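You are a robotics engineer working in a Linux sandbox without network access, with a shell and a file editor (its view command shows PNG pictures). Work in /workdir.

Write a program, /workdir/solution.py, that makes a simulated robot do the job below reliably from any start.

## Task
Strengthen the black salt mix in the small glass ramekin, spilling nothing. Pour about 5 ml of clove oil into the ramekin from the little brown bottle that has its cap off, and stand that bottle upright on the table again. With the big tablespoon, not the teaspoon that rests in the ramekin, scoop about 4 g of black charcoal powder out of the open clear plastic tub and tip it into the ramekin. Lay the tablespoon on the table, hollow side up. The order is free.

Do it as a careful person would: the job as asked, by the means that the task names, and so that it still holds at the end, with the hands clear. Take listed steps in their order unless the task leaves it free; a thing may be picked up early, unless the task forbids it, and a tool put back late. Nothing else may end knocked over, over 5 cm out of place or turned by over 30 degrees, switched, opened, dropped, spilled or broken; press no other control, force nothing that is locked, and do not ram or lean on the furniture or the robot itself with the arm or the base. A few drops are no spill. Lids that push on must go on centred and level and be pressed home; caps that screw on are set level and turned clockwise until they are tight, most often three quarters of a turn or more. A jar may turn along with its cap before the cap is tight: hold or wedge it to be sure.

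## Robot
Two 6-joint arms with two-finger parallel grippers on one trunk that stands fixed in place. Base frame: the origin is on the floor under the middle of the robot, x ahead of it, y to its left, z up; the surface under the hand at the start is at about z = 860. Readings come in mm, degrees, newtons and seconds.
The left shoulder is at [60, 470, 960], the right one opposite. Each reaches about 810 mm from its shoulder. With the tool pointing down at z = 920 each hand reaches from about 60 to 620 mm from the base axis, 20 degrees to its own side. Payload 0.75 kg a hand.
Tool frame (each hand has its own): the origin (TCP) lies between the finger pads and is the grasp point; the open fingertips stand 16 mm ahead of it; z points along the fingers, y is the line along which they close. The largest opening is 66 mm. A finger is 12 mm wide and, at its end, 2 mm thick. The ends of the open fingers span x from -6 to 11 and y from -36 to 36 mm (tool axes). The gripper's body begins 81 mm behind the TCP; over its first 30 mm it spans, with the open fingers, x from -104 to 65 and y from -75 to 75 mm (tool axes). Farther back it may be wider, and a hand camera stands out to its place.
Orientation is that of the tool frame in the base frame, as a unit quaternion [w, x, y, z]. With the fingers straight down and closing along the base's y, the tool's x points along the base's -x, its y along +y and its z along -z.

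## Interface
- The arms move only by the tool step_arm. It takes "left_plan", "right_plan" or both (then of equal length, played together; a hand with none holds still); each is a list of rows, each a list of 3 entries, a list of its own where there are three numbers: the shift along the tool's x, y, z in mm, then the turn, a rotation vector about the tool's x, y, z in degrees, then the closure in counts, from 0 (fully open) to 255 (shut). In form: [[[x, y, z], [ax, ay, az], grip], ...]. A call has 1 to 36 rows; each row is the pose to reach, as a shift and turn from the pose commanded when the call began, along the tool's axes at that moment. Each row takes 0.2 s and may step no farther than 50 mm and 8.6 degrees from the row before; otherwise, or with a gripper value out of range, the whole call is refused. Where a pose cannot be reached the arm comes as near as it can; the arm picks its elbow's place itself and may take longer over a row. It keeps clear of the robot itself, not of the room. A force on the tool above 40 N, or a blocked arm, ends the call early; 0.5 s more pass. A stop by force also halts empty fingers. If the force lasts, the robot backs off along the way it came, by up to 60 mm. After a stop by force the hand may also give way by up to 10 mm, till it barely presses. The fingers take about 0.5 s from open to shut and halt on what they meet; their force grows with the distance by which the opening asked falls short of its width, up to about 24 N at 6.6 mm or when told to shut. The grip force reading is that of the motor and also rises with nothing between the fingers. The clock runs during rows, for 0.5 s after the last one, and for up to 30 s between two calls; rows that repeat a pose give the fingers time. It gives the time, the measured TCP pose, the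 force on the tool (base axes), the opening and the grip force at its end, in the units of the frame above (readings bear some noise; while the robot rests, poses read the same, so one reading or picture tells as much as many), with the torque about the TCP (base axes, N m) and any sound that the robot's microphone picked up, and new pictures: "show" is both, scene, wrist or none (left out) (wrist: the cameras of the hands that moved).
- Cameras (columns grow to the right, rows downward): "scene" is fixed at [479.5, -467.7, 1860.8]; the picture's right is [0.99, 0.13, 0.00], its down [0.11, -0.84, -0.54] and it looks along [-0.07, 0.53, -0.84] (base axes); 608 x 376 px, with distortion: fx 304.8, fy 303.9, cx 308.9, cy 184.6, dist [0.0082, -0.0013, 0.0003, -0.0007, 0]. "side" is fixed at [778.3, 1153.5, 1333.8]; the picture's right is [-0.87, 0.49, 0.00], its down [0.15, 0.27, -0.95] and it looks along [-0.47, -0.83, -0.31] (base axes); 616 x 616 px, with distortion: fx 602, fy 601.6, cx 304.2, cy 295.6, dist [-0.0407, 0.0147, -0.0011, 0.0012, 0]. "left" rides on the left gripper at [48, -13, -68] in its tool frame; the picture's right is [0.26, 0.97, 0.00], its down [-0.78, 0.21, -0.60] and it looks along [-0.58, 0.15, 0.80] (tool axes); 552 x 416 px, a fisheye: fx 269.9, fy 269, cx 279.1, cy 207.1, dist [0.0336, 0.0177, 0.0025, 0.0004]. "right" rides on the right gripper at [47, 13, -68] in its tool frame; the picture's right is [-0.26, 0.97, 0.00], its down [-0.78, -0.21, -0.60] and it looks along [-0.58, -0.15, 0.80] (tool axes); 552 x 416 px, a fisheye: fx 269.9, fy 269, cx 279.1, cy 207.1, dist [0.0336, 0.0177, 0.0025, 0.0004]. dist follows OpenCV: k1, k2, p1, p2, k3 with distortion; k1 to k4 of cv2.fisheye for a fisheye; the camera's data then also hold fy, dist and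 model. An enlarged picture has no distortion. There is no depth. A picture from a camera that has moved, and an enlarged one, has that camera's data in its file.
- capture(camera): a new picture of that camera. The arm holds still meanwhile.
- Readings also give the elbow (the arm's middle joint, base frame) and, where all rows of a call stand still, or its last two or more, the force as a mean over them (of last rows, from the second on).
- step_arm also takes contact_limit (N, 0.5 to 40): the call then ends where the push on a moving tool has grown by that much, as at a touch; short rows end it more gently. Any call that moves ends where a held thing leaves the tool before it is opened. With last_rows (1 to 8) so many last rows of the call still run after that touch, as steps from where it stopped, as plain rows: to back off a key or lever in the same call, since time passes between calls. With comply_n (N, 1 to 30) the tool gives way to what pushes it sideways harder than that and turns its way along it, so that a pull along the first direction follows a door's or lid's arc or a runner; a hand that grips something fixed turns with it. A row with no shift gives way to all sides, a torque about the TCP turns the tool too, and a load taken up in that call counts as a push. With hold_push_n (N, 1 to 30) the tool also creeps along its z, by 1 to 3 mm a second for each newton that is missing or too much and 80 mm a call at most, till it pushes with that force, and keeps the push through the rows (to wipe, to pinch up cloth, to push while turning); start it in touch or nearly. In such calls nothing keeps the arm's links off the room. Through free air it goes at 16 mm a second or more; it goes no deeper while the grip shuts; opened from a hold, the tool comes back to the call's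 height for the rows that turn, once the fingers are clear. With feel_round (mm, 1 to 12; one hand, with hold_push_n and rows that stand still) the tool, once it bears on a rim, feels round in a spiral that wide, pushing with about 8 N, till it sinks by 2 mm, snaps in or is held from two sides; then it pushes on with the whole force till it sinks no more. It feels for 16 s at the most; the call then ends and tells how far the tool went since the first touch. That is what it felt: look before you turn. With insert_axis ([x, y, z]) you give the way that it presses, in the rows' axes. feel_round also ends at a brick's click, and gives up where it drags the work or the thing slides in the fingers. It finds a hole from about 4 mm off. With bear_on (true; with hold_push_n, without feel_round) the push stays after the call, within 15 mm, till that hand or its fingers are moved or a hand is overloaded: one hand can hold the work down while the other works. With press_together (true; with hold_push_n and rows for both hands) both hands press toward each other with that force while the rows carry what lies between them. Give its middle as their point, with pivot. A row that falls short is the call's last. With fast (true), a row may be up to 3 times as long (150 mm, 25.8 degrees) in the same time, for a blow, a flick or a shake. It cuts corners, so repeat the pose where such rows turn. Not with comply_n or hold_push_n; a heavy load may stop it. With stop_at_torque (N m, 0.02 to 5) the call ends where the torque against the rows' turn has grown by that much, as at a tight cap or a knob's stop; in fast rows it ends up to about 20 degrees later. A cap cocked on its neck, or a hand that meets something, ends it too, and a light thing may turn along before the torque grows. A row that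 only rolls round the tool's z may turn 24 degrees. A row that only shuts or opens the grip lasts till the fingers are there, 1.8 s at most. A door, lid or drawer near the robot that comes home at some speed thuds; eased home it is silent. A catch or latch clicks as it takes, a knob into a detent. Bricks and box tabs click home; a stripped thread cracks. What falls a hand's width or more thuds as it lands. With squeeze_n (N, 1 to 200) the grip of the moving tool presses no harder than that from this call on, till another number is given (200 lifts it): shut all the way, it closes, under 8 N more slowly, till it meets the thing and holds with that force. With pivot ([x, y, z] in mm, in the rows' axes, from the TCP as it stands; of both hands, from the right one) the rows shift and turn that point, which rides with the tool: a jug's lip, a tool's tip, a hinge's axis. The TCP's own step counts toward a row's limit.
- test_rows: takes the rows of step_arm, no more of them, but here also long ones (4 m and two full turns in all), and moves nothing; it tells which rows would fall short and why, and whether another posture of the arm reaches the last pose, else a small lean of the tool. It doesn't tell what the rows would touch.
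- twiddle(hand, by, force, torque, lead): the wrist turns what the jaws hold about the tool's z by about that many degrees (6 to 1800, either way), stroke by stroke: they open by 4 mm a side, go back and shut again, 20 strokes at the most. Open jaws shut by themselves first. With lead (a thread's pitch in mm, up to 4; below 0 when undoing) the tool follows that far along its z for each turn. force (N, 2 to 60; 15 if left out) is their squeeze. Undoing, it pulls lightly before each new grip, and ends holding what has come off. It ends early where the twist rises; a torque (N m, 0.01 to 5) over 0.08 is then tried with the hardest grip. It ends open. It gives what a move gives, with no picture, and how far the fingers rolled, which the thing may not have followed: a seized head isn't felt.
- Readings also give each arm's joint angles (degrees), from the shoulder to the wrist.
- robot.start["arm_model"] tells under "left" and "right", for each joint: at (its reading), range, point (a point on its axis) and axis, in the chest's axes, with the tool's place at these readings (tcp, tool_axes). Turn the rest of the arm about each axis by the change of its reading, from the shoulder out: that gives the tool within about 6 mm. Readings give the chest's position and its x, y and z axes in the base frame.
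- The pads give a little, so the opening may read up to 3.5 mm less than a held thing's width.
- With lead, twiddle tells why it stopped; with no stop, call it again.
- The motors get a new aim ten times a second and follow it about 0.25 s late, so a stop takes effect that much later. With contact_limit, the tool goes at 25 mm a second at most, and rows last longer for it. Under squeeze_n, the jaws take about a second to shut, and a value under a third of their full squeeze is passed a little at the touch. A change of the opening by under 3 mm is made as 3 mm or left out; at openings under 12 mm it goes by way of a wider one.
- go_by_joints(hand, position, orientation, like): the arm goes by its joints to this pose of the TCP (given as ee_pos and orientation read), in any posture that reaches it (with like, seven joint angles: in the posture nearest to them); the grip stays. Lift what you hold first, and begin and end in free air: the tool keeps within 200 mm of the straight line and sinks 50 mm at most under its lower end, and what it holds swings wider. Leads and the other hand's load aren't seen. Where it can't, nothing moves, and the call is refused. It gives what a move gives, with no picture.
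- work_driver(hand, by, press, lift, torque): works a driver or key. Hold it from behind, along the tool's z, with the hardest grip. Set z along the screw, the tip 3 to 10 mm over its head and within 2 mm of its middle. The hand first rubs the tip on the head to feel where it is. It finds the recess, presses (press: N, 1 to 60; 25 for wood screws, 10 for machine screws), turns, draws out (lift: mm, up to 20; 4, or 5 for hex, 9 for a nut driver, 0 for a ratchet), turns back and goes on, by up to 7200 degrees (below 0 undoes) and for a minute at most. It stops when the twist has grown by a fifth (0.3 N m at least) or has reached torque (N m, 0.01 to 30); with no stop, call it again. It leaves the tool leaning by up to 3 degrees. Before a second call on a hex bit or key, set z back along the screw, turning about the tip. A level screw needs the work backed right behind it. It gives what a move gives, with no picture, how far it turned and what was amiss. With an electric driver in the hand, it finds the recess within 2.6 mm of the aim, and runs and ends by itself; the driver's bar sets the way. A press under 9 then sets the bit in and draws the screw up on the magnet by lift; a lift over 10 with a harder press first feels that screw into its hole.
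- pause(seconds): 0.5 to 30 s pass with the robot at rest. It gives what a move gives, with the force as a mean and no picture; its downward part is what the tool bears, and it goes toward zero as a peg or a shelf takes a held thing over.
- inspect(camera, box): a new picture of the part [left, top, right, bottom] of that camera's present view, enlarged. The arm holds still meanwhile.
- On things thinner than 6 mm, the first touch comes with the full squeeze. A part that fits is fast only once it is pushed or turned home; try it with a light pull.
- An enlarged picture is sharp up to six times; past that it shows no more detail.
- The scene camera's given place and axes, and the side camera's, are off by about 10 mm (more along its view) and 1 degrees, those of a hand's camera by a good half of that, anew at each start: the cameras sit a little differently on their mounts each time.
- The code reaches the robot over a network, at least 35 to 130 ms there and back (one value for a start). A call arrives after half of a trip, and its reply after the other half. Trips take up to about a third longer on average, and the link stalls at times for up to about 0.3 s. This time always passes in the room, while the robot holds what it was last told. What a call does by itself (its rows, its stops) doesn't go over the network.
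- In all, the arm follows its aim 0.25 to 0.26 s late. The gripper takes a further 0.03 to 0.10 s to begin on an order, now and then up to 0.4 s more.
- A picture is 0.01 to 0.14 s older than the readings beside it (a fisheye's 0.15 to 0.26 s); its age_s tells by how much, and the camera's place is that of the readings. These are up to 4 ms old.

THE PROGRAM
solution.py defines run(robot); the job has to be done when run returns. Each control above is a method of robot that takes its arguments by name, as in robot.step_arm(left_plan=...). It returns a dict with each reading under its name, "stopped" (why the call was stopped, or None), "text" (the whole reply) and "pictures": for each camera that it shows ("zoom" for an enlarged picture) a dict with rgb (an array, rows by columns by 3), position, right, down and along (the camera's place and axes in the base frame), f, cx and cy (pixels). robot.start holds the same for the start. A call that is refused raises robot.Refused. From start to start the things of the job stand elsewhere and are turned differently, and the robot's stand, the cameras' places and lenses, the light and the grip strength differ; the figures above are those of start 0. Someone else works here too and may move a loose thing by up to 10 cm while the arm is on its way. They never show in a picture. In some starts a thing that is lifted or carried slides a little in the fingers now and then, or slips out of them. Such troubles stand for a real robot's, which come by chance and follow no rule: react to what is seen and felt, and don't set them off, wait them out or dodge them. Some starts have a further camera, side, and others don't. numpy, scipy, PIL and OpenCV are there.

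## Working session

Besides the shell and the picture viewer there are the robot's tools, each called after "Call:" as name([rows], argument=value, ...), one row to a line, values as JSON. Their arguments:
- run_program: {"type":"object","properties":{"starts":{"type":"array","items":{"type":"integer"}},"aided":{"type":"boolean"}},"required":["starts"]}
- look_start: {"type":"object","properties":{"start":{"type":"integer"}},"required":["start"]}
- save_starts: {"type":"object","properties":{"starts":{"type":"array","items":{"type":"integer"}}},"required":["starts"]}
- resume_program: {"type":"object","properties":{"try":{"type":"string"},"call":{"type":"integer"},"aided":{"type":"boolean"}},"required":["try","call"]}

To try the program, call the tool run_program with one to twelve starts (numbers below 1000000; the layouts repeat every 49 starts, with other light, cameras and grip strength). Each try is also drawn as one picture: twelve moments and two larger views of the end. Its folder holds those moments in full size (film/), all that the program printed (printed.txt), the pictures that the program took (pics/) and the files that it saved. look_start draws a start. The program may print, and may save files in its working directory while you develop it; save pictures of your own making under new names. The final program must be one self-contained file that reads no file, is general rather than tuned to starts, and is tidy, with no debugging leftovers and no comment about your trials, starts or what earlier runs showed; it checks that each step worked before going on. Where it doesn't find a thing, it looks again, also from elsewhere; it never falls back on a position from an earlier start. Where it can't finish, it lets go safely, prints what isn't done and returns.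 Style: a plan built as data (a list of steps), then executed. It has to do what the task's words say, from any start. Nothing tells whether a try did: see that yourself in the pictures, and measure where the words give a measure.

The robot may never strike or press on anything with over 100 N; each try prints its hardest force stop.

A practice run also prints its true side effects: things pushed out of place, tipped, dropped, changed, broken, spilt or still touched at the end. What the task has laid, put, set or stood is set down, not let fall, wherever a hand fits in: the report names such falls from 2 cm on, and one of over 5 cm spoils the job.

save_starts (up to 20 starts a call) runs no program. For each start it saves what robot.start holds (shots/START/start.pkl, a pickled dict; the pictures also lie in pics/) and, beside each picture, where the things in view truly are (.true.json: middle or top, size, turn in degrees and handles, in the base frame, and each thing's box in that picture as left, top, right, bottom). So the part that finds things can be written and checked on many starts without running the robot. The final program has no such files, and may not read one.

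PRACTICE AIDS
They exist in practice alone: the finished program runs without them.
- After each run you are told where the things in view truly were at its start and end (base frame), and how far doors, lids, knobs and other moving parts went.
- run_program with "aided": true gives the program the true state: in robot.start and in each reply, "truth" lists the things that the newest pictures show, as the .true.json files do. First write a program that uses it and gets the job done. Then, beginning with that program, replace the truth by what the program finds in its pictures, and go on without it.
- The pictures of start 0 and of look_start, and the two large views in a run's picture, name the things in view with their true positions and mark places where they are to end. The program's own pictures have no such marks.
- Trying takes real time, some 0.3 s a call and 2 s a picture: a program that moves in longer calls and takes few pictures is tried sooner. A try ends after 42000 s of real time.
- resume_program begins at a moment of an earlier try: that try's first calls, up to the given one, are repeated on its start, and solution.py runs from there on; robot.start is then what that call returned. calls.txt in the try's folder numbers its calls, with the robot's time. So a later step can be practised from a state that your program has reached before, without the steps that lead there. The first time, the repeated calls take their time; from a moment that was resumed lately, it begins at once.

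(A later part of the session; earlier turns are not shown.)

```bash
cd /workdir && cat src/f_plan.py src/g_moves.py src/h_eyes.py
```

```text
# ---------------------------------------------------------------- keeping clear of things

# Each thing as upright posts (x, y, radius, height) where it stands, and as balls (x, y, z, radius) when carried.
POSTS = {
    "tub": [(0, 0, TUB_RADIUS, TUB_HEIGHT)],
    "ramekin": [(0, 0, RAMEKIN_RADIUS, RAMEKIN_HEIGHT)],
    "teaspoon": [(x, 0, 7, top + 1) for x, _, top, _ in TEASPOON_PROFILE],
    "bottle": [(0, 0, BOTTLE_RADIUS, BOTTLE_HEIGHT)],
    "spoon": [(x, 0, 12, 15 + 0.12 * x) for x in range(-90, 40, 20)] + [(56, 0, 23, 15), (78, 0, 23, 15)],
}
BALLS = {
    "bottle": np.array([(0, 0, 9, 15), (0, 0, 21, 14), (0, 0, 33, 14), (0, 0, 47, 9), (0, 0, 55, 9)], float),
    "spoon": np.array([(x, 0, 14 + 0.15 * x, 7) for x in range(-30, 40, 13)]
                      + [(x, y, 9, 12) for x in (52, 68, 82) for y in (-10, 10)] + [(92, 0, 11, 9)], float),
}
LEAST_CLEARANCE, AMPLE_CLEARANCE = 5.0, 25.0
TRAVEL_HEIGHT = TUB_HEIGHT + 12
LARGEST_SHIFT = 100.0
UNSEEN_CLUTTER = np.array([(1e4 + 200, 0, 1e4, 100), (1e4 + 650, 0, 1e4, 300)])

# Degrees by which a point looked at lies above and beside the picture's middle, and the roll about the line of sight.
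CAMERA_TURNS = [(rise, aside, roll) for rise, aside in ((14, 0), (22, 0), (24, 22), (24, -22))
                for roll in (0, 45, -45, 90, -90, 135, -135, 180)]


def posts_of(name, place):
    posts = np.array(POSTS[name], float)
    return np.c_[apply(place, posts[:, :3] * [1, 1, 0])[:, :2], posts[:, 2:]]


def lowest(place, balls):
    return (balls[:, :3] @ place[2, :3] - balls[:, 3]).min() + place[2, 3] - TABLE


def raised(arm, tool):
    """The pose straight above at which the hand and its load pass over all the things of the job."""
    return shifted(tool, max(TRAVEL_HEIGHT - lowest(tool, arm.hand(arm.load)), 0) * UP)


def carried(name, in_hand):
    return np.c_[apply(in_hand, BALLS[name][:, :3]), BALLS[name][:, 3]]


def post_distance(points, posts):
    """How far each point is from the nearest of some upright posts."""
    flat = points.reshape(-1, 3)
    if len(posts) == 0:
        return np.full(points.shape[:-1], 1e3)
    aside, above = cdist(flat[:, :2], posts[:, :2]) - posts[:, 2], flat[:, 2:] - TABLE - posts[:, 3]
    apart = np.hypot(np.maximum(aside, 0), np.maximum(above, 0)) + np.minimum(np.maximum(aside, above), 0)
    return apart.min(1).reshape(points.shape[:-1])


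def ball_distance(points, centres, radii):
    radii = np.broadcast_to(radii, centres.shape[:-1]).ravel()
    return (cdist(points.reshape(-1, 3), centres.reshape(-1, 3)) - radii).min(1).reshape(points.shape[:-1])


class Workspace:
    """Where the things stand, and ways for an arm that keep clear of them and of the other arm."""

    def __init__(self, arms):
        self.arms = arms
        self.places = {}
        self.corners = None
        self.clutter = UNSEEN_CLUTTER

    def other(self, arm):
        return self.arms[arm is self.arms[0]]

    def posts(self, without=(), margin=0.0):
        return np.vstack([self.clutter] + [posts_of(name, place) + [0, 0, margin, 0]
                                           for name, place in self.places.items() if name not in without])

    def vacancy(self, name, place):
        """How much room a thing would have there, from the others and from the table's edge."""
        own = posts_of(name, place)
        feet = np.c_[own[:, :2], np.full(len(own), TABLE)]
        return (np.minimum(post_distance(feet, self.posts([name])), inset(feet, self.corners)) - own[:, 2]).min()

    def clearance(self, arm, rows, load=None, touch=(), margin=0.0, other_rows=None):
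        """The least gap at each row; the load, or else the fingers, may touch what is named."""
        other, load = self.other(arm), arm.load if load is None else load
        centres, radii = arm.balls(np.array(rows), load)
        theirs = other.balls(other.joints if other_rows is None else other_rows, other.load)
        front = len(load) or 2 * len(FINGER)
        above = centres[..., 2] - TABLE
        above[:, :len(load) + 2 * len(FINGER)] += 1e3 * ("table" in touch)
        things = np.c_[post_distance(centres[:, :front], self.posts(touch, margin)),
                       post_distance(centres[:, front:], self.posts((), margin))]
        gaps = np.minimum(np.minimum(above, things), ball_distance(centres, *theirs) - 15) - radii
        hand, limbs = slice(0, -16), slice(-13, None)
        own = np.linalg.norm(centres[:, hand, None] - centres[:, None, limbs], axis=-1) - radii[hand, None] - radii[limbs]
        return np.minimum(gaps.min(1), own.min((1, 2)) + 15)

    def choose(self, arm, options, **bulk):
        """Yields (cost, what, joint readings) for each (cost, what, tool poses) that the arm can run through, the best first."""
        queue, poses = [], np.array([option[2] for option in options])
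        for bent in (1, -1) if options else ():
            rows = arm.solve(poses, bent)
            room = np.minimum(arm.room(rows), np.abs(rows[..., 5]) - 11).min(1)
            smooth = np.abs(np.diff(rows, axis=1)).max((1, 2), initial=0) < 80
            for k in np.flatnonzero(smooth & (room > 0)):
                cost = options[k][0] + (1 - min(room[k] / 15, 1)) ** 2 + np.abs(rows[k, 0] - arm.joints).sum() / 1500
                queue.append((cost, len(queue), False, options[k][1], rows[k]))
        heapq.heapify(queue)
        while queue:
            cost, order, checked, what, rows = heapq.heappop(queue)
            if checked:
                yield cost, what, rows
                continue
            least = self.clearance(arm, rows, **bulk).min()
            if least > LEAST_CLEARANCE:
                heapq.heappush(queue, (cost + 2 * (1 - min(least / AMPLE_CLEARANCE, 1)) ** 2, order, True, what, rows))

    def is_free(self, arm, rows):
        """Whether a way keeps ample clearance except near its ends, even if a thing is moved meanwhile."""
        tools = arm.forward(np.array(rows))[:, :3, 3]
        for margin in (LARGEST_SHIFT, 0.0):
            gaps = self.clearance(arm, rows, margin=margin)
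            needed = [gaps[k] + 0.15 * np.linalg.norm(tools - tools[k], axis=1) for k in (0, -1)]
            if (gaps < np.minimum(np.minimum(*needed), AMPLE_CLEARANCE) - 3).any():
                return False
        return True

    def route(self, arm, goal, lean=180.0):
        """Rows of a free way through joint space on which the load leans no more than that, or None."""
        since, upward = arm.joints, arm.forward(arm.joints)[2, :3]
        random = np.random.default_rng(0)
        pace = (25.0, 5.0) if len(arm.load) else (40.0, 7.5)
        for trial in range(200):
            detour = random.uniform([-20, -70, 0, -40, -20, -35, -20], [20, 0, 0, 25, 20, 35, 20], (2, 7))
            shares = random.uniform([0, 0.5], [0.5, 1])[:, None]
            stops = [since, *(since + shares * (goal - since) + min(trial / 50, 1) * detour), goal]
            probes = np.concatenate([np.linspace(a, b, 8) for a, b in zip(stops, stops[1:])])
            if (arm.forward(probes)[:, 2, :3] @ upward).min() < np.cos(np.radians(lean)):
                continue
            if trial and arm.room(np.array(stops[1:3])).min() < 0:
                continue
            rows = [q for a, b in zip(stops, stops[1:]) for q in arm.swing(b, a, *pace)]
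            if self.is_free(arm, [since] + rows):
                return rows
        return None

    def carry(self, arm, goal):
        """Rows of a free way on which the tool turns no more than it has to, or None."""
        ends = [arm.forward(arm.joints), arm.forward(goal)]
        for lift in (0, 20, 50, 100, 160):
            top = max(end[2, 3] for end in ends) + lift
            try:
                rows = arm.line([shifted(end, (top - end[2, 3]) * UP) for end in ends] + ends[1:], 16, 4)
            except Trouble:
                continue
            if np.abs(rows[-1] - goal).max() < 25 and self.is_free(arm, [arm.joints] + rows):
                return rows + arm.swing(goal, rows[-1])
        return None

    def manoeuvre(self, arm, options, touch=(), lean=180.0):
        """The best of the (cost, what, tool poses) options, begun from travel height: what, the way there, its rows."""
        options = [(cost, what, [raised(arm, poses[0]), *poses]) for cost, what, poses in options]
        for _, what, rows in itertools.islice(self.choose(arm, options, touch=touch), 40):
            way = (len(arm.load) and self.carry(arm, rows[0])) or self.route(arm, rows[0], lean)
            if way:
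                return what, way, rows
        raise Trouble(f"the {arm.side} arm has no free way there")

    def viewpoints(self, arm, target, angles, other_rows, watched):
        """Yields joint readings from which a hand's camera sees a point along one of the (cost, heading, dip) angles."""
        theirs = self.other(arm).balls(watched)
        posts = self.posts()
        posts = posts[np.linalg.norm(posts[:, :2] - target[:2], axis=1) > posts[:, 2] + 25]
        options = []
        for cost, heading, dip in angles:
            sight = tool_axes(heading, dip)[:, 2]
            for distance in (200, 250, 320, 400):
                line = target - np.outer(np.arange(35, distance, 8), sight)
                if min(ball_distance(line, *theirs).min(), post_distance(line, posts).min()) < 8:
                    continue
                for rise, aside, roll in CAMERA_TURNS:
                    axes = turn(sight * roll) @ tool_axes(heading + aside, dip + 36 - rise)
                    tool = pose(axes, target - distance * sight - axes @ arm.camera[:3, 3])
                    options.append((cost + distance / 400 + abs(roll) / 900 + abs(aside) / 200, None, [tool]))
        for _, _, rows in self.choose(arm, options, margin=LARGEST_SHIFT, other_rows=other_rows):
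            yield rows[0]


# ---------------------------------------------------------------- the poses of the job

LIP = np.array([7.7, 0.0, BOTTLE_HEIGHT])
BOTTLE_GRIP_HEIGHT = 20.0
POUR_TILT = 93.0

HANDLE_GRIP = -46.0
PINCH = np.array([3.5, 0.0, 11.5])
SPOON_KEEL = np.array([(x, 0, top - depth) for x, _, top, depth in SPOON_PROFILE])
CARRY_PITCH = 25.0
TUB_MOUTH = 41.5


def backed(tool, distance):
    return tool @ pose(None, [0, 0, -distance])


def held_over(name, axes, point, spot, height):
    """A carried thing with one of its points plumb over a spot and its lowest part at a height."""
    place = pose(axes, spot - axes @ point)
    return shifted(place, (height - lowest(place, BALLS[name])) * UP)


def from_behind(tool):
    return [backed(tool, distance) for distance in (65, 40, 20, 0)]


def bottle_grip(place, heading, pitch):
    return pose(tool_axes(heading, pitch), place[:3, 3] + BOTTLE_GRIP_HEIGHT * UP)


def bottle_grasps(place):
    return [(how[1] / 16, how, from_behind(bottle_grip(place, *how))) for how in itertools.product(range(0, 360, 3), (40, 48, 56))]


def pouring(spot, heading, twist, lift, tilt):
    """The bottle tilted towards a heading, with its lip over a spot."""
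    axes = spin(2, heading) @ spin(1, tilt) @ spin(2, twist)
    return held_over("bottle", axes, spin(2, -twist) @ LIP, spot, RAMEKIN_HEIGHT + lift)


def pours(spot, grip):
    """Ways to pour, all with the hand above the lip."""
    return [(how[2] / 12 + abs(how[1]) / 300, how, [pouring(spot, *how, tilt) @ grip for tilt in (0, 30, 55, 75, 90, 102)])
            for how in itertools.product(range(0, 360, 10), (-55, -28, 0, 28, 55), (9, 18, 30))]


def handle_grip(pitch):
    """The tool in the axes of the lying spoon, its fingertips just over the table on both sides of the handle."""
    axes = tool_axes(0, pitch)
    return pose(axes, [HANDLE_GRIP, 0, 0.5] - axes @ [7 if pitch < 90 else -3, 0, 16])


def slant_of(grip):
    return angle(-grip[2, 2], grip[0, 2])


def swung(grip, slant):
    """The grip after the spoon has swung between the fingers until they are at this angle to it."""
    return turned_about(grip, [0, slant - slant_of(grip), 0], apply(grip, PINCH))


def propped(grip, slant, pitch):
    """The tool at this pitch and at this angle to a spoon whose bowl rests on the table."""
    lifted = turned_about(np.eye(4), [0, pitch - slant, 0], SPOON_BOWL)
    return shifted(lifted, -apply(lifted, SPOON_KEEL)[:, 2].min() * UP) @ swung(grip, slant)


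def straightening(pitch, last_pitch):
    """The tool as it lifts the handle, so that the loosely held spoon swings into line with the fingers."""
    return [propped(handle_grip(pitch), (1 - share) * pitch, pitch + share * (last_pitch - pitch)) for share in np.linspace(0, 1, 7)[1:]]


def from_above(tool):
    return [shifted(tool, height * UP) for height in (45, 20, 0)]


def spoon_grasps(place, straighten):
    return [(abs(pitch - (42 if straighten else 78)) / 100 + last_pitch / 30, (pitch, last_pitch),
             [place @ tool for tool in from_above(handle_grip(pitch)) + straighten * straightening(pitch, last_pitch)])
            for pitch in range(42, 139, 12) for last_pitch in ((42, 52) if straighten else (0,))]


def laying(grip, pitch):
    """The tool as it sets the bowl on the table and lowers the handle."""
    slant = slant_of(grip)
    tools = [propped(grip, now, max(slant, pitch)) for now in np.linspace(slant, max(slant, pitch), 5)]
    return from_above(tools[0]) + tools[1:]


def dipped(tub, heading, out, height, least=CARRY_PITCH):
    """The spoon with its tip that far out from the tub's middle, as flat as the near rim lets it lie."""
    run, rise = out + TUB_MOUTH, TUB_HEIGHT - height
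    far = np.hypot(run, rise)
    below = SPOON_TIP[2] - np.interp(SPOON_TIP[0] - far, SPOON_KEEL[:, 0], SPOON_KEEL[:, 2])
    axes = spin(2, heading) @ spin(1, max(angle(rise, run) + angle(below + 8, far), least))
    return pose(axes, tub[:3, 3] + out * level(heading) + height * UP - axes @ SPOON_TIP)


def scooping(tub, heading, entry, floor):
    """The spoon from over the tub down into the powder, on to the far wall, up along it and out."""
    stops = [(22, 115), (16, 88, 36), (entry + 2, 58, 44), (entry, 36), (entry + 14, floor), (30, floor),
             (31, floor + 14), (30, 48), (28, 68), (25, 90), (22, 115)]
    return [dipped(tub, heading, *stop) for stop in stops]


def scoops(tub, grip):
    return [(entry / 10, (heading, entry), [place @ grip for place in scooping(tub, heading, entry, 9)])
            for heading in range(-150, 151, 6) for entry in (6, 14)]


def tipping(spot, rim, heading, pitch, roll, lift):
    """The spoon turned step by step until its load has slid off over a spot."""
    edge = SPOON_TIP - [abs(roll) / 9, roll / 11, 1]
    return [held_over("spoon", spin(2, heading) @ spin(1, CARRY_PITCH + share * (pitch - CARRY_PITCH)) @ spin(0, share * roll),
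                      edge, spot, rim + lift) for share in np.linspace(0, 1, 7)]


def tips(spot, rim, grip):
    ends = [(pitch, side * roll) for pitch, roll in ((25, 125), (45, 115), (65, 105)) for side in (-1, 1)] + [(100, 0)]
    return [(lift / 12 + pitch / 80, (heading, pitch, roll, lift),
             [place @ grip for place in tipping(spot, rim, heading, pitch, roll, lift)])
            for heading in range(-150, 151, 10) for pitch, roll in ends for lift in (8, 18)]


# ---------------------------------------------------------------- looking

THINGS = ("tub", "ramekin", "bottle", "spoon")
ENOUGH_SUPPORT = 0.41
REACH = 800.0
PARK = (270, 470, 280, 0, 90, 0)
LOOKOUTS = [(340, 230, 280, 12, 92, 0), (300, 400, 290, 10, 98, 0), (430, 300, 260, 45, 95, 0), (400, 190, 270, -35, 100, 0)]


class Eyes:
    """Keeps the workspace's knowledge of the things up to date."""

    def __init__(self, robot, space):
        self.space, self.arms = space, space.arms
        self.scene = FixedCamera(robot, "scene")
        self.tops, self.unused = None, []

    def uncover(self, view, postures=None):
        parts = [arm.balls(arm.joints if postures is None else postures[k]) for k, arm in enumerate(self.arms)]
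        view.cover(*(np.concatenate(group) for group in zip(*parts)))
        return view

    def go(self, arm, lookout):
        goal = arm.solve(survey_pose(arm, *lookout))
        if np.abs(goal - arm.joints).max() > 3:
            way = self.space.route(arm, goal)
            if not way:
                raise Trouble(f"the {arm.side} arm has no free way")
            arm.play(way)
            arm.rest()

    def overview(self):
        wide = self.scene.look()
        return [wide] + [enlarge(wide, np.array([470, y, TABLE]), 200) for y in (-180, 180)]

    def survey(self):
        """Looks at the table from many sides, to calibrate the arms and cameras and to learn what stands on it."""
        for arm in self.arms:
            self.go(arm, PARK)
        views = self.overview()
        postures = [[arm.joints for arm in self.arms]] * len(views)
        for mover in self.arms:
            for lookout in SURVEY:
                self.go(mover, lookout)
                views.append(mover.look())
                postures.append([arm.joints for arm in self.arms])
            self.go(mover, PARK)
        miss, fitting = Calibration(self.arms, self.scene).fit(views[1:])
        if miss > 1.0 or min(sum(view.arm is arm for view in fitting) for arm in self.arms) < 5:
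            raise Trouble("the cameras do not agree on the table")
        views[0].pose = self.scene.outlook().pose
        self.unused = [self.uncover(view, posture) for view, posture in zip(views, postures)]
        plan = Plan(self.unused)
        self.space.corners = plan.table()
        self.tops = plan.heights(self.space.corners)

    def close_ups(self, name, place, cameras=None):
        """New pictures of a thing by all the cameras that see enough of its place."""
        points = apply(place, np.vstack(SHAPES[name]))
        views = []
        for camera in cameras or [self.scene, *self.arms]:
            outlook = self.uncover(camera.outlook())
            seen = points[outlook.sees(points)[1]]
            if len(seen) > 0.45 * len(points):
                middle = (seen.min(0) + seen.max(0)) / 2
                radius = np.linalg.norm(seen - middle, axis=1).max() + 18
                near = np.linalg.norm(middle - outlook.pose[:3, 3]) < 1.8 * radius
                views.append(self.uncover(camera.look() if near else enlarge(outlook, middle, radius)))
        return views

    def recognise(self, name, guess, cameras=None):
        """The place of a thing near a guess and how sure that is; None if no camera sees the place."""
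        views = self.close_ups(name, guess, cameras)
        return fit_on_table(views, name, guess) if views else (guess, None)

    def note(self, name, place):
        places = self.space.places
        if name == "ramekin" and "teaspoon" in places:
            places["teaspoon"] = pose(places["teaspoon"][:3, :3], place[:3, 3])
        places[name] = place

    def missing(self, name):
        """Looks at one thing with all cameras and at the others with the scene's; returns those that are not where they were."""
        gone = []
        for thing in THINGS:
            if thing in self.space.places:
                place, support = self.recognise(thing, self.space.places[thing], None if thing == name else [self.scene])
                if support is not None and support > ENOUGH_SUPPORT:
                    self.note(thing, place)
                elif support is not None or thing == name:
                    gone.append(thing)
        return gone

    def identify(self, plan, name, sought):
        """The best of the places that look like the thing and that no other thing takes up, or None."""
        others = [posts_of(thing, place) for thing, place in self.space.places.items() if thing in THINGS and thing not in sought]
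        found = []
        for guess, score in plan.candidates(name, self.space.corners):
            near = min(np.linalg.norm((guess[:3, 3] - arm.kin.shoulder)[:2]) for arm in self.arms) < REACH
            if near and all(post_distance(guess[:3, 3], posts) > 0 for posts in others):
                middle = guess[:3, 3] + 20 * UP
                wide = sorted((view for view, _ in plan.views if view.sees(middle)[1]),
                              key=lambda view: np.linalg.norm(view.pose[:3, 3] - middle) / view.focal[0])
                place, support = fit_on_table(self.close_ups(name, guess) or wide[:2], name, guess)
                found.append((support > ENOUGH_SUPPORT, support + score / 2, place))
                if len(found) == 5 or (found[-1][0] and found[-1][1] > 0.77):
                    break
        good, _, place = max(found, key=lambda item: item[:2], default=(False, 0, None))
        return place if good else None

    def find_teaspoon(self, plan):
        ramekin = self.space.places["ramekin"]
        middle = ramekin[:3, 3] + 45 * UP
        outlooks = [self.uncover(camera.outlook()) for camera in (self.scene, *self.arms)]
        views = [self.uncover(enlarge(outlook, middle, 115)) for outlook in outlooks if outlook.sees(middle)[1]]
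        views = views or [view for view, _ in plan.views]
        place, _ = max((fit_shape(views, TEASPOON, placed(*middle[:2], heading), [0, 1, 3, 2, 2, 0])
                        for heading in Plan(views).teaspoon_headings(ramekin)), key=lambda fit: fit[1])
        self.space.places["teaspoon"] = placed(*middle[:2], heading_of(apply(place, [80, 0, 50]) - middle))

    def search(self, names):
        """Finds things anew, looking from one place after another with the hands that are empty."""
        names, free = list(names), [arm for arm in self.arms if not len(arm.load)]
        views, self.unused = self.unused, []
        for lookout in [None] + LOOKOUTS:
            for arm in free if lookout else ():
                room = self.space.clearance(arm, [arm.solve(survey_pose(arm, *lookout))])[0]
                self.go(arm, lookout if room > AMPLE_CLEARANCE else PARK)
            views += [self.uncover(view) for view in self.overview() + [arm.look() for arm in free]]
            plan = Plan(views)
            for name in list(names):
                place = self.identify(plan, name, names)
                if place is not None:
                    self.note(name, place)
                    names.remove(name)
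                    if name == "ramekin":
                        self.find_teaspoon(plan)
            if not names:
                return self.note_clutter(plan)
            views = [view for view in views if lookout and view.arm is not self.scene]
        raise Trouble("not to be found: " + ", ".join(names))

    def note_clutter(self, plan):
        """Keeps as obstacles what still hides the table and is none of the things of the job."""
        known = np.vstack([posts_of(name, place) for name, place in self.space.places.items()])
        blobs, count = ndimage.label((self.tops > 0) & (post_distance(ROOM_GRID, known) > 45))
        self.tops *= np.r_[0, ndimage.mean(plan.bare(), blobs, np.arange(count) + 1) < 0.55][blobs]
        keep = (self.tops > ndimage.minimum_filter(self.tops, 3)) | (np.indices(self.tops.shape) % 2 == 0).all(0)
        keep &= (self.tops > 0) & (ROOM_GRID[..., 0] < 900)
        self.space.clutter = np.c_[ROOM_GRID[keep][:, :2], np.full(keep.sum(), 14.0), ndimage.maximum_filter(self.tops, 5)[keep]]
```

```bash
cd /workdir && cat src/i_job.py src/z_run.py; echo -----; cat solution.py; echo -----; cat harness.py; echo ----; cat sim.py simstubs.py; cat build.sh
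```

```text
# ---------------------------------------------------------------- the job

HELD_WIDTHS = {"bottle": (19.0, 30.0), "spoon": (4.0, 14.0)}
IN_LINE = swung(handle_grip(42), 0)
LOOSE, FIRM = 1.5, 200


class Job:
    """The steps of the job, and how far it has got."""

    def __init__(self, robot):
        self.robot, link = robot, Link(robot)
        self.arms = [Arm(link, side) for side in ("right", "left")]
        self.space = Workspace(self.arms)
        self.eyes = Eyes(robot, self.space)
        self.places, self.homes = self.space.places, {}
        self.arm, self.held, self.grip = None, None, None
        self.poured, self.tipped, self.spoonful = False, False, 0.0

    # ------------------------------------------------------------ parts of steps

    def held_pose(self):
        return self.arm.pose @ inverse(self.grip)

    def set_grip(self, place):
        self.grip = inverse(place) @ self.arm.pose
        self.arm.load = carried(self.held, inverse(self.grip))

    def forget_grip(self):
        self.arm.load, self.held, self.spoonful = (), None, 0.0

    def check_grip(self):
        name, (low, high) = self.held, HELD_WIDTHS[self.held]
        if not low < self.arm.reading("width") < high:
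            self.forget_grip()
            raise Trouble(f"the {name} is not between the fingers")

    def measure_grip(self):
        """Sees how the held thing sits in the fingers."""
        self.check_grip()
        views = self.eyes.close_ups(self.held, self.held_pose())
        pinch = self.arm.pose @ pose(None, PINCH * (self.held == "spoon"))
        place, _ = fit_shape(views, SHAPES[self.held], self.held_pose(), [1, 6, 1, 3, 1, 3], pinch, (14, 5, 2.5))
        if agreement(views, self.held, place) < 0.25:
            raise Trouble(f"the {self.held} is not seen in the fingers")
        self.set_grip(place)

    def seize(self, arm, name, place):
        arm.open_to(0, squeeze_n=FIRM)
        arm.open_to(0)
        self.arm, self.held, self.homes[name] = arm, name, place
        del self.places[name]
        self.set_grip(place)
        self.check_grip()

    def release(self, place, width):
        self.arm.open_to(width, squeeze_n=FIRM)
        self.places[self.held] = place
        self.forget_grip()

    def rise(self, arm):
        """Lifts a hand to travel height: straight up, or slanting towards the shoulder where the arm is too short for that."""
        lift = gap(raised(arm, arm.pose), arm.pose)[0]
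        inward = level(heading_of(arm.kin.shoulder - arm.pose[:3, 3]))
        for slant in (0, 0.2, 0.5, 1.0, -0.3) if lift > 3 else ():
            top = shifted(arm.pose, lift * (UP + slant * inward))
            if arm.room(arm.follow(top, arm.joints)) > 0:
                arm.move(top, step=12)
                return arm.rest()

    def watch(self, rows, target, heading, dips):
        """Brings the empty hand's camera to where it sees a manoeuvre from the side."""
        arm = self.space.other(self.arm)
        angles = [(abs(np.cos(np.radians(sight - heading))) / 2 + k / 5, sight, dip)
                  for sight in range(0, 360, 20) for k, dip in enumerate(dips)]
        for goal in itertools.islice(self.space.viewpoints(arm, target, angles, rows, rows[-1]), 8):
            way = self.space.route(arm, goal)
            if way:
                arm.play(way)
                return arm.rest()

    def approach(self, arm, name, options, touch=(), lean=180.0, watch=None):
        """Takes a hand over the start of the best manoeuvre, until all things are seen to have stayed; returns its terms."""
        for _ in range(4):
            self.eyes.go(self.space.other(arm), PARK)
            before = dict(self.places)
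            how, way, rows = self.space.manoeuvre(arm, options(), touch, lean)
            arm.play(way)
            arm.rest()
            if watch:
                watch(how, rows)
            gone = self.eyes.missing(name)
            if gone:
                self.eyes.search(gone)
            elif max(gap(before[thing], self.places[thing])[0] for thing in before) < 6:
                return how
        raise Trouble("the things do not stay where they are seen")

    def confirm(self, name):
        """A last look from near by."""
        place, support = self.eyes.recognise(name, self.places[name])
        if (support or 0) < ENOUGH_SUPPORT or gap(place, self.places[name])[0] > 8:
            raise Trouble(f"the {name} is not where it should be")
        self.eyes.note(name, place)

    def spot(self):
        """The place in the ramekin to aim at, away from the teaspoon's handle."""
        return apply(self.places.get("teaspoon", self.places["ramekin"]), [-10, 0, 0])

    # ------------------------------------------------------------ steps

    def survey(self):
        self.eyes.survey()

    def find_things(self):
        self.eyes.search([name for name in THINGS if name not in self.places and name != self.held])

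    def take_bottle(self):
        arm = min(self.arms, key=lambda arm: np.linalg.norm(self.places["bottle"][:3, 3] - arm.kin.shoulder))
        arm.open_to(56)
        heading, pitch = self.approach(arm, "bottle", lambda: bottle_grasps(self.places["bottle"]), ("bottle", "table"))
        arm.ease(from_behind(bottle_grip(self.places["bottle"], heading, pitch))[0])
        self.confirm("bottle")
        arm.ease(bottle_grip(self.places["bottle"], heading, pitch))
        self.seize(arm, "bottle", placed(*self.places["bottle"][:2, 3], heading))
        self.rise(arm)
        self.measure_grip()

    def pour(self):
        arm = self.arm
        how = self.approach(arm, "ramekin", lambda: pours(self.spot(), self.grip), lean=40,
                            watch=lambda how, rows: self.watch(rows, self.spot() + 25 * UP, how[0], (32, 22, 42)))
        self.measure_grip()

        def tilt(*tilts, pace):
            arm.move(*[pouring(self.spot(), *how, degrees) @ self.grip for degrees in tilts], step=15, degrees=pace)
            arm.rest()

        tilt(0, 20, 40, 55, 68, pace=4)
        self.measure_grip()
        for degrees in (72, 76, 79, 82, 85, 88, 91, POUR_TILT):
            tilt(degrees, pace=0.7)
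            self.robot.pause(seconds=1.0)
            self.seen_pouring()
        self.robot.pause(seconds=2.0)
        self.poured = True
        tilt(80, 68, pace=3)
        self.robot.pause(seconds=1.0)
        tilt(55, 40, 20, 0, pace=4)
        self.seen_pouring()
        self.rise(arm)

    def seen_pouring(self):
        pass

    def stand_bottle(self):
        arm, home = self.arm, self.homes["bottle"]
        self.measure_grip()

        def options():
            spots = [shifted(home, far * level(way)) for far in (0, 20, 40, 70, 110) for way in range(0, 360, 45 if far else 360)]
            return [(gap(spot, home)[0] / 25 + abs(turned) / 60, place, from_behind(place @ self.grip)[::-1])
                    for spot in spots if self.space.vacancy("bottle", spot) > 15
                    for turned in range(-180, 180, 6) for place in [spot @ pose(spin(2, turned))]]

        place = self.approach(arm, None, options, ("table",), lean=40)
        arm.ease(shifted(place @ self.grip, 20 * UP))
        self.measure_grip()
        arm.ease(shifted(place @ self.grip, -1.5 * UP))
        self.release(placed(*self.held_pose()[:2, 3]), 46)
        arm.move(from_behind(arm.pose)[0], step=10)
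        self.rise(arm)
        self.confirm("bottle")

    def spoon_arm(self):
        """The arm that scoops and tips most easily, if possible one that has the spoon on its side."""
        def cost(arm):
            bulk = dict(load=carried("spoon", inverse(IN_LINE)), touch=("tub", "table"))
            ways = scoops(self.places["tub"], IN_LINE), tips(self.spot(), RAMEKIN_HEIGHT, IN_LINE)
            far = np.linalg.norm(self.places["spoon"][:3, 3] - arm.kin.shoulder)
            return sum(next(self.space.choose(arm, options, **bulk), [20])[0] for options in ways) + far / 300

        for arm in self.arms:
            self.eyes.go(arm, PARK)
        return min(self.arms, key=cost)

    def spoon_places(self):
        """Vacant places for the spoon, each with a cost that grows with the change from where it lay."""
        home = self.homes["spoon"]
        places = [home] + [placed(*where) for where in itertools.product(range(280, 620, 40), range(-480, 481, 40), range(0, 360, 20))]
        return [(np.dot(gap(place, home), [1 / 200, 1 / 200]), place) for place in places
                if self.space.vacancy("spoon", place) > (15 if place is home else 35)]

    def grasp_spoon(self, arm, straighten):
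        arm.open_to(32)
        pitches = self.approach(arm, "spoon", lambda: spoon_grasps(self.places["spoon"], straighten), ("spoon", "table"))
        arm.ease(from_above(self.places["spoon"] @ handle_grip(pitches[0]))[0])
        self.confirm("spoon")
        place = self.places["spoon"]
        arm.ease(shifted(place @ handle_grip(pitches[0]), -2.5 * UP))
        self.seize(arm, "spoon", place)
        if straighten:
            arm.open_to(0, squeeze_n=LOOSE)
            arm.move(*[place @ tool for tool in straightening(*pitches)], step=4, degrees=3)
            arm.rest()
            arm.open_to(0, squeeze_n=FIRM)
            self.set_grip(arm.pose @ inverse(swung(handle_grip(pitches[0]), 0)))
        self.rise(arm)
        self.measure_grip()

    def take_spoon(self):
        """Takes the spoon in line with the fingers; where it lies badly for that, it is first laid elsewhere."""
        arm, touch = self.spoon_arm(), ("spoon", "table")
        if next(self.space.choose(arm, spoon_grasps(self.places["spoon"], True), touch=touch), [20])[0] > 3.2:
            mover = min(self.arms, key=lambda arm: np.linalg.norm(self.places["spoon"][:3, 3] - arm.kin.shoulder))
            self.grasp_spoon(mover, False)
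            tools = np.array(spoon_grasps(np.eye(4), True)[0][2])
            parked = self.space.other(arm).solve(survey_pose(self.space.other(arm), *PARK))
            handy = self.space.choose(arm, [(cost, place, place @ tools) for cost, place in self.spoon_places()],
                                      load=(), touch=touch, other_rows=parked)
            self.lay_spoon([(cost, place) for cost, place, _ in itertools.islice(handy, 300)])
        self.grasp_spoon(arm, True)

    def weigh(self):
        return 4.0

    def scoop(self):
        arm = self.arm
        heading, entry = self.approach(arm, "tub", lambda: scoops(self.places["tub"], self.grip), ("tub", "table"),
                                       watch=lambda how, rows: self.watch(rows, apply(self.places["tub"], [0, 0, 105]), how[0], (35, 45, 25)))
        self.measure_grip()
        tools = [place @ self.grip for place in scooping(self.places["tub"], heading, entry, 9)]
        arm.move(*tools, step=5, degrees=2.5)
        arm.rest()
        self.measure_grip()
        self.spoonful = self.weigh()

    def tip(self):
        arm = self.arm
        how = self.approach(arm, "ramekin", lambda: tips(self.spot(), RAMEKIN_HEIGHT, self.grip), lean=12,
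                            watch=lambda how, rows: self.watch(rows, self.spot() + 60 * UP, how[0], (40, 50, 30)))
        self.measure_grip()
        tools = [place @ self.grip for place in tipping(self.spot(), RAMEKIN_HEIGHT, *how)]
        arm.ease(tools[0])
        arm.move(*tools[1:], step=6, degrees=3.5)
        arm.rest()
        self.robot.pause(seconds=1.0)
        self.tipped = True
        arm.move(*tools[-2::-1], step=12, degrees=7)
        self.rise(arm)
        self.weigh()

    def lay_spoon(self, places=None):
        arm = self.arm
        self.measure_grip()

        def options():
            ways = {pitch: np.array(laying(self.grip, pitch)) for pitch in (42, 54)}
            return [(cost + pitch / 40, (place, pitch), place @ tools) for cost, place in places or self.spoon_places()
                    if self.space.vacancy("spoon", place) > 15 for pitch, tools in ways.items()]

        place, pitch = self.approach(arm, None, options, ("table",))
        tools = [place @ tool for tool in laying(self.grip, pitch)]
        arm.ease(tools[2])
        arm.open_to(0, squeeze_n=2 * LOOSE)
        arm.move(*tools[3:], step=5)
        arm.rest()
        self.release(place, 28)
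        self.rise(arm)
        self.confirm("spoon")

    def park(self):
        for arm in self.arms:
            if not len(arm.load):
                self.eyes.go(arm, PARK)


# ---------------------------------------------------------------- the plan

Step = namedtuple("Step", "name action in_hand done")

PLAN = [
    Step("look the table over", Job.survey, None, lambda job: job.space.corners is not None),
    Step("find the things", Job.find_things, None, lambda job: all(name in job.places or name == job.held for name in THINGS)),
    Step("take the open bottle", Job.take_bottle, None, lambda job: job.poured or job.held == "bottle"),
    Step("pour the clove oil", Job.pour, "bottle", lambda job: job.poured),
    Step("stand the bottle on the table", Job.stand_bottle, "bottle", lambda job: "bottle" in job.places),
    Step("take the tablespoon", Job.take_spoon, None, lambda job: job.tipped or job.held == "spoon"),
    Step("scoop the charcoal", Job.scoop, "spoon", lambda job: job.tipped or job.spoonful > 0),
    Step("tip the charcoal into the ramekin", Job.tip, "spoon", lambda job: job.tipped),
    Step("lay the tablespoon on the table", Job.lay_spoon, "spoon", lambda job: "spoon" in job.places),
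]
TRIES = 4


def attempt(job, name, action):
    try:
        action(job)
    except (Trouble, job.robot.Refused) as trouble:
        print(f"Could not {name}: {trouble}")
        return False
    return True


def run(robot):
    job, tries = Job(robot), Counter()
    while True:
        due = [step for step in PLAN if not step.done(job) and step.in_hand == job.held and tries[step] < TRIES]
        if not due:
            break
        tries[due[0]] += 1
        if not attempt(job, due[0].name, due[0].action):
            break
    attempt(job, "clear the hands", Job.park)
    undone = [step.name for step in PLAN if not step.done(job)]
    print("Not done: " + "; ".join(undone) if undone else "All steps are done.")
-----
import sys; sys.path.insert(0,'/workdir')
from harness import *
K=[0]
def shots(job,tag,p,r):
    K[0]+=1
    for c in [job.eyes.scene]+job.arms:
        o=job.eyes.uncover(c.outlook())
        if o.inside(o.pixels(p)): v=job.eyes.uncover(enlarge(o,p,r)); v.S=job.held_pose(); v.P=dict(job.places); save(v,'%s%02d%s'%(tag,K[0],c.side[0]))
def seen(job):
    print('   tilt %.1f'%np.degrees(np.arccos(job.held_pose()[2,2]))); shots(job,'p',job.spot()+30*UP,50)
def weigh(job): shots(job,'w',apply(job.held_pose(),SPOON_BOWL),50); return 4.0
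Job.seen_pouring=seen; Job.weigh=weigh
def run(robot): lib.run(begin(robot))
-----
"""runs lib.run with logging; overlays of every fit go to f###_name.jpg"""
from dev import *
import lib, time, traceback
N=[0]; ROB=[None]; SAVE=[True]
def nm(shape): return [k for k,v in SHAPES.items() if v is shape][0]
FITS=['fits.pkl']
def pack(v): return dict({k:x for k,x in v.__dict__.items() if k!='arm'},side=v.arm.side,free=v.free.astype(np.float16))
def unpack(d):
    v=View.__new__(View); v.__dict__.update(d); return v
def load_fits(f):
    with open(f,'rb') as f:
        while True:
            try: r=list(pickle.load(f))
            except EOFError: return
            r[2]=[unpack(d) for d in r[2]]; yield r
_fit=lib.fit_shape; LAST=[None]
def fit(views,shape,guess,*a,**k):
    if k.get('reaches')!=(3.0,) and LAST[0] is None and shape is not TEASPOON: LAST[0]=(guess,a,k)
    return _fit(views,shape,guess,*a,**k)
lib.fit_shape=fit
_agr=lib.agreement
def agr(views,name,p):
    s=_agr(views,name,p); N[0]+=1; guess,a,k=LAST[0] or (p,(),{}); LAST[0]=None; E=inverse(guess)@p
    print('   fit',N[0],'call',ROB[0].n,name,''.join(v.arm.side[0] for v in views),'%.2f'%s,'at',p[:3,3].round(1),'d',E[:3,3].round(1),turn_vector(E[:3,:3]).round(1))
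    if SAVE[0] and views:
        with open(FITS[0],'ab') as f: pickle.dump((N[0],name,[pack(v) for v in views],guess,a,k,p,s),f)
        ims=[draw(v,(SHAPES[name],p)) for v in views]; cv2.imwrite('f%03d_%s.jpg'%(N[0],name),np.hstack([cv2.resize(i,(i.shape[1]*400//i.shape[0],400)) for i in ims]))
    return s
lib.agreement=agr
def trace(cls,name,show=False):
    f=getattr(cls,name)
    def g(self,*a,**k):
        if not show: print('>',name,[x for x in a if isinstance(x,(str,bool,list)) and len(str(x))<80],'call',ROB[0].n)
        try: r=f(self,*a,**k)
        except Trouble as e: print('!',name,e); raise
        if show: print('=',name,(r[0] if name=='manoeuvre' else r).__repr__().replace('\n','')[:200],'call',ROB[0].n)
        return r
    setattr(cls,name,g)
for n in('survey','search'): trace(Eyes,n)
trace(Eyes,'missing',True); trace(Calibration,'fit',True); trace(Workspace,'manoeuvre',True); trace(Job,'grasp_spoon')
View.__repr__=lambda s:'v'
_cand=Plan.candidates
def cand(p,name,n):
    r=_cand(p,name,n); print('   cand',name,[(*c[:2,3].astype(int).tolist(),round(float(s),2)) for c,s in r[:6]]); return r
Plan.candidates=cand
_ease=Arm.ease
def ease(a,t): _ease(a,t); print('   ease',a.side,(a.pose-t)[:3,3].round(1),'F',a.reading('wrist_force'))
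Arm.ease=ease
_open=Arm.open_to
def op(a,w,**k): _open(a,w,**k); print('   open',a.side,w,k,a.reading('width'),a.reading('gripper_force'),a.pose[:3,3].round(1))
Arm.open_to=op
_att=lib.attempt
def att(job,name,action):
    print('STEP',name,'call',ROB[0].n,'t',job.arms[0].link.reply['time']); return _att(job,name,action)
lib.attempt=att
class Tee:
    def __init__(s): s.f=open('out.txt','w',1); s.o=sys.stdout; s.b=''
    def write(s,t):
        s.f.write(t); s.b+=t
        while '\n' in s.b:
            l,s.b=s.b.split('\n',1)
            if l[:1] not in ' >=!' and not l.startswith('STEP'): s.o.write(l+'\n')
    def flush(s): pass
def begin(robot):
    ROB[0]=Rec(robot); sys.stdout=Tee(); return ROB[0]
class End(BaseException): pass
class Replay:
    class Refused(Exception): pass
    def __init__(s,d): s.log=load_log(d); s.start=s.log[0][2]; s.n=0; ROB[0]=s
    def __getattr__(s,name):
        def f(**k):
            s.n+=1
            if s.n>=len(s.log) or s.log[s.n][0]!=name: raise End(s.n)
            return s.log[s.n][2]
        return f
----
"""kinematic dry run of the whole job on saved layouts (no pictures): python sim.py 0 1 2"""
from fake import *
import lib, time, traceback
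class KR:
    class Refused(Exception): pass
    def __init__(s,st):
        s.start=st; s.r=dict(st); s.kin={k:Kinematics(st,k) for k in('left','right')}; s.cmd={k:s.kin[k].forward(st[k+'_joint angles']) for k in s.kin}; s.t=0
    def pause(s,seconds): s.t+=seconds; return s.r
def setq(a,q):
    r=a.link.reply=a.robot.r; t=a.kin.forward(q); r[a.side+'_joint angles']=list(q); r[a.side+'_ee_pos']=t[:3,3]; r[a.side+'_orientation']=np.roll(Rotation.from_matrix(t[:3,:3]).as_quat(),1)
LOG=[]
def play(a,rows,**k):
    rows=np.array(rows); a.robot.t+=0.2*len(rows)+0.5
    touch=['table']+(['tub'] if J.held=='spoon' else [] if J.held else ['spoon','bottle'])
    c=J.space.clearance(a,rows,touch=touch).min(); jump=np.abs(np.diff(np.vstack([a.joints,rows]),axis=0)).max()
    if c<8: LOG.append('[%s gap %.0f]'%(a.side[0],c))
    if jump>22: LOG.append('[%s jump %.0f]'%(a.side[0],jump))
    setq(a,rows[-1])
Arm.play=play; Arm.rest=lambda a:None
def open_to(a,w,**k): a.link.reply=a.robot.r; a.robot.r[a.side+'_width']=w or (23.7 if np.linalg.norm(a.pose[:2,3]-P['bottle'][:2,3])<5 else 10.4)
Arm.open_to=open_to
def survey(e):
    for a in e.arms: e.go(a,PARK)
    for a in e.arms:
        for s in SURVEY+[PARK]: e.go(a,s)
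    e.space.corners=C
def search(e,names):
    for a in e.arms: e.go(a,LOOKOUTS[0])
    e.space.places.update(P); e.space.clutter=CL
Eyes.survey=survey; Eyes.search=search; Eyes.missing=lambda e,n:[]; Job.confirm=lambda j,n:None; Job.measure_grip=lambda j,*a,**k:None
_man=Workspace.manoeuvre
def man(w,a,*x,**k):
    t=time.time(); r=_man(w,a,*x,**k); h=r[0]
    f=lambda v:('(%.0f,%.0f,%.0f)'%(*v[:2,3],heading_of(v[:3,0])) if isinstance(v,np.ndarray) else str(v))
    LOG.append(a.side[0].upper()+(f(h) if isinstance(h,np.ndarray) else ','.join(map(f,h)))+(' %.0fs'%(time.time()-t) if time.time()-t>3 else '')); return r
Workspace.manoeuvre=man
_watch=Job.watch
def watch(j,*x,**k):
    o=j.space.other(j.arm); q=o.joints; r=_watch(j,*x,**k)
    if np.allclose(q,o.joints): LOG.append('NOVIEW')
    return r
Job.watch=watch
exec(open('simstubs.py').read())
if __name__=='__main__':
  jit=float(os.environ.get('JIT',0))
  for i in map(int,sys.argv[1:]):
    P,CL,C=layout(i%100); robot=KR(pickle.load(open(f'/workdir/shots/{i%100}/start.pkl','rb'))); J=Job(robot); LOG.clear(); t=time.time()
    if i>=100:
        rg=np.random.default_rng(i); W=Workspace(J.arms); W.places,W.clutter,W.corners=P,CL,C; del P['teaspoon']
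        for n in THINGS:
            while True:
                p=shifted(P[n],rg.uniform(30,100)*level(rg.uniform(0,360)))@pose(spin(2,rg.uniform(-30,30)))
                if W.vacancy(n,p)>20: P[n]=p; break
            if n=='ramekin': P['teaspoon']=placed(*p[:2,3],74+rg.uniform(-25,25))
    for step in PLAN:
        try: step.action(J)
        except Trouble as e: LOG.append('FAIL %s: %s'%(step.name,e)); break
    print(i,' '.join(LOG),'| %.0fs cpu %.0f'%(robot.t,time.time()-t),flush=True)
_vp=Workspace.viewpoints
def vp(w,*a,**k):
    for q in _vp(w,*a,**k):
        if os.environ.get('DBG'): print('vp',q,w.clearance(a[0],[q],margin=100))
        yield q
Workspace.viewpoints=vp
_ch=Workspace.choose
def ch(w,a,o,**k):
    if os.environ.get('DBG'): print('choose',len(o))
    return _ch(w,a,o,**k)
Workspace.choose=ch
cd /workdir; cat src/[a-z]_*.py > lib.py
```

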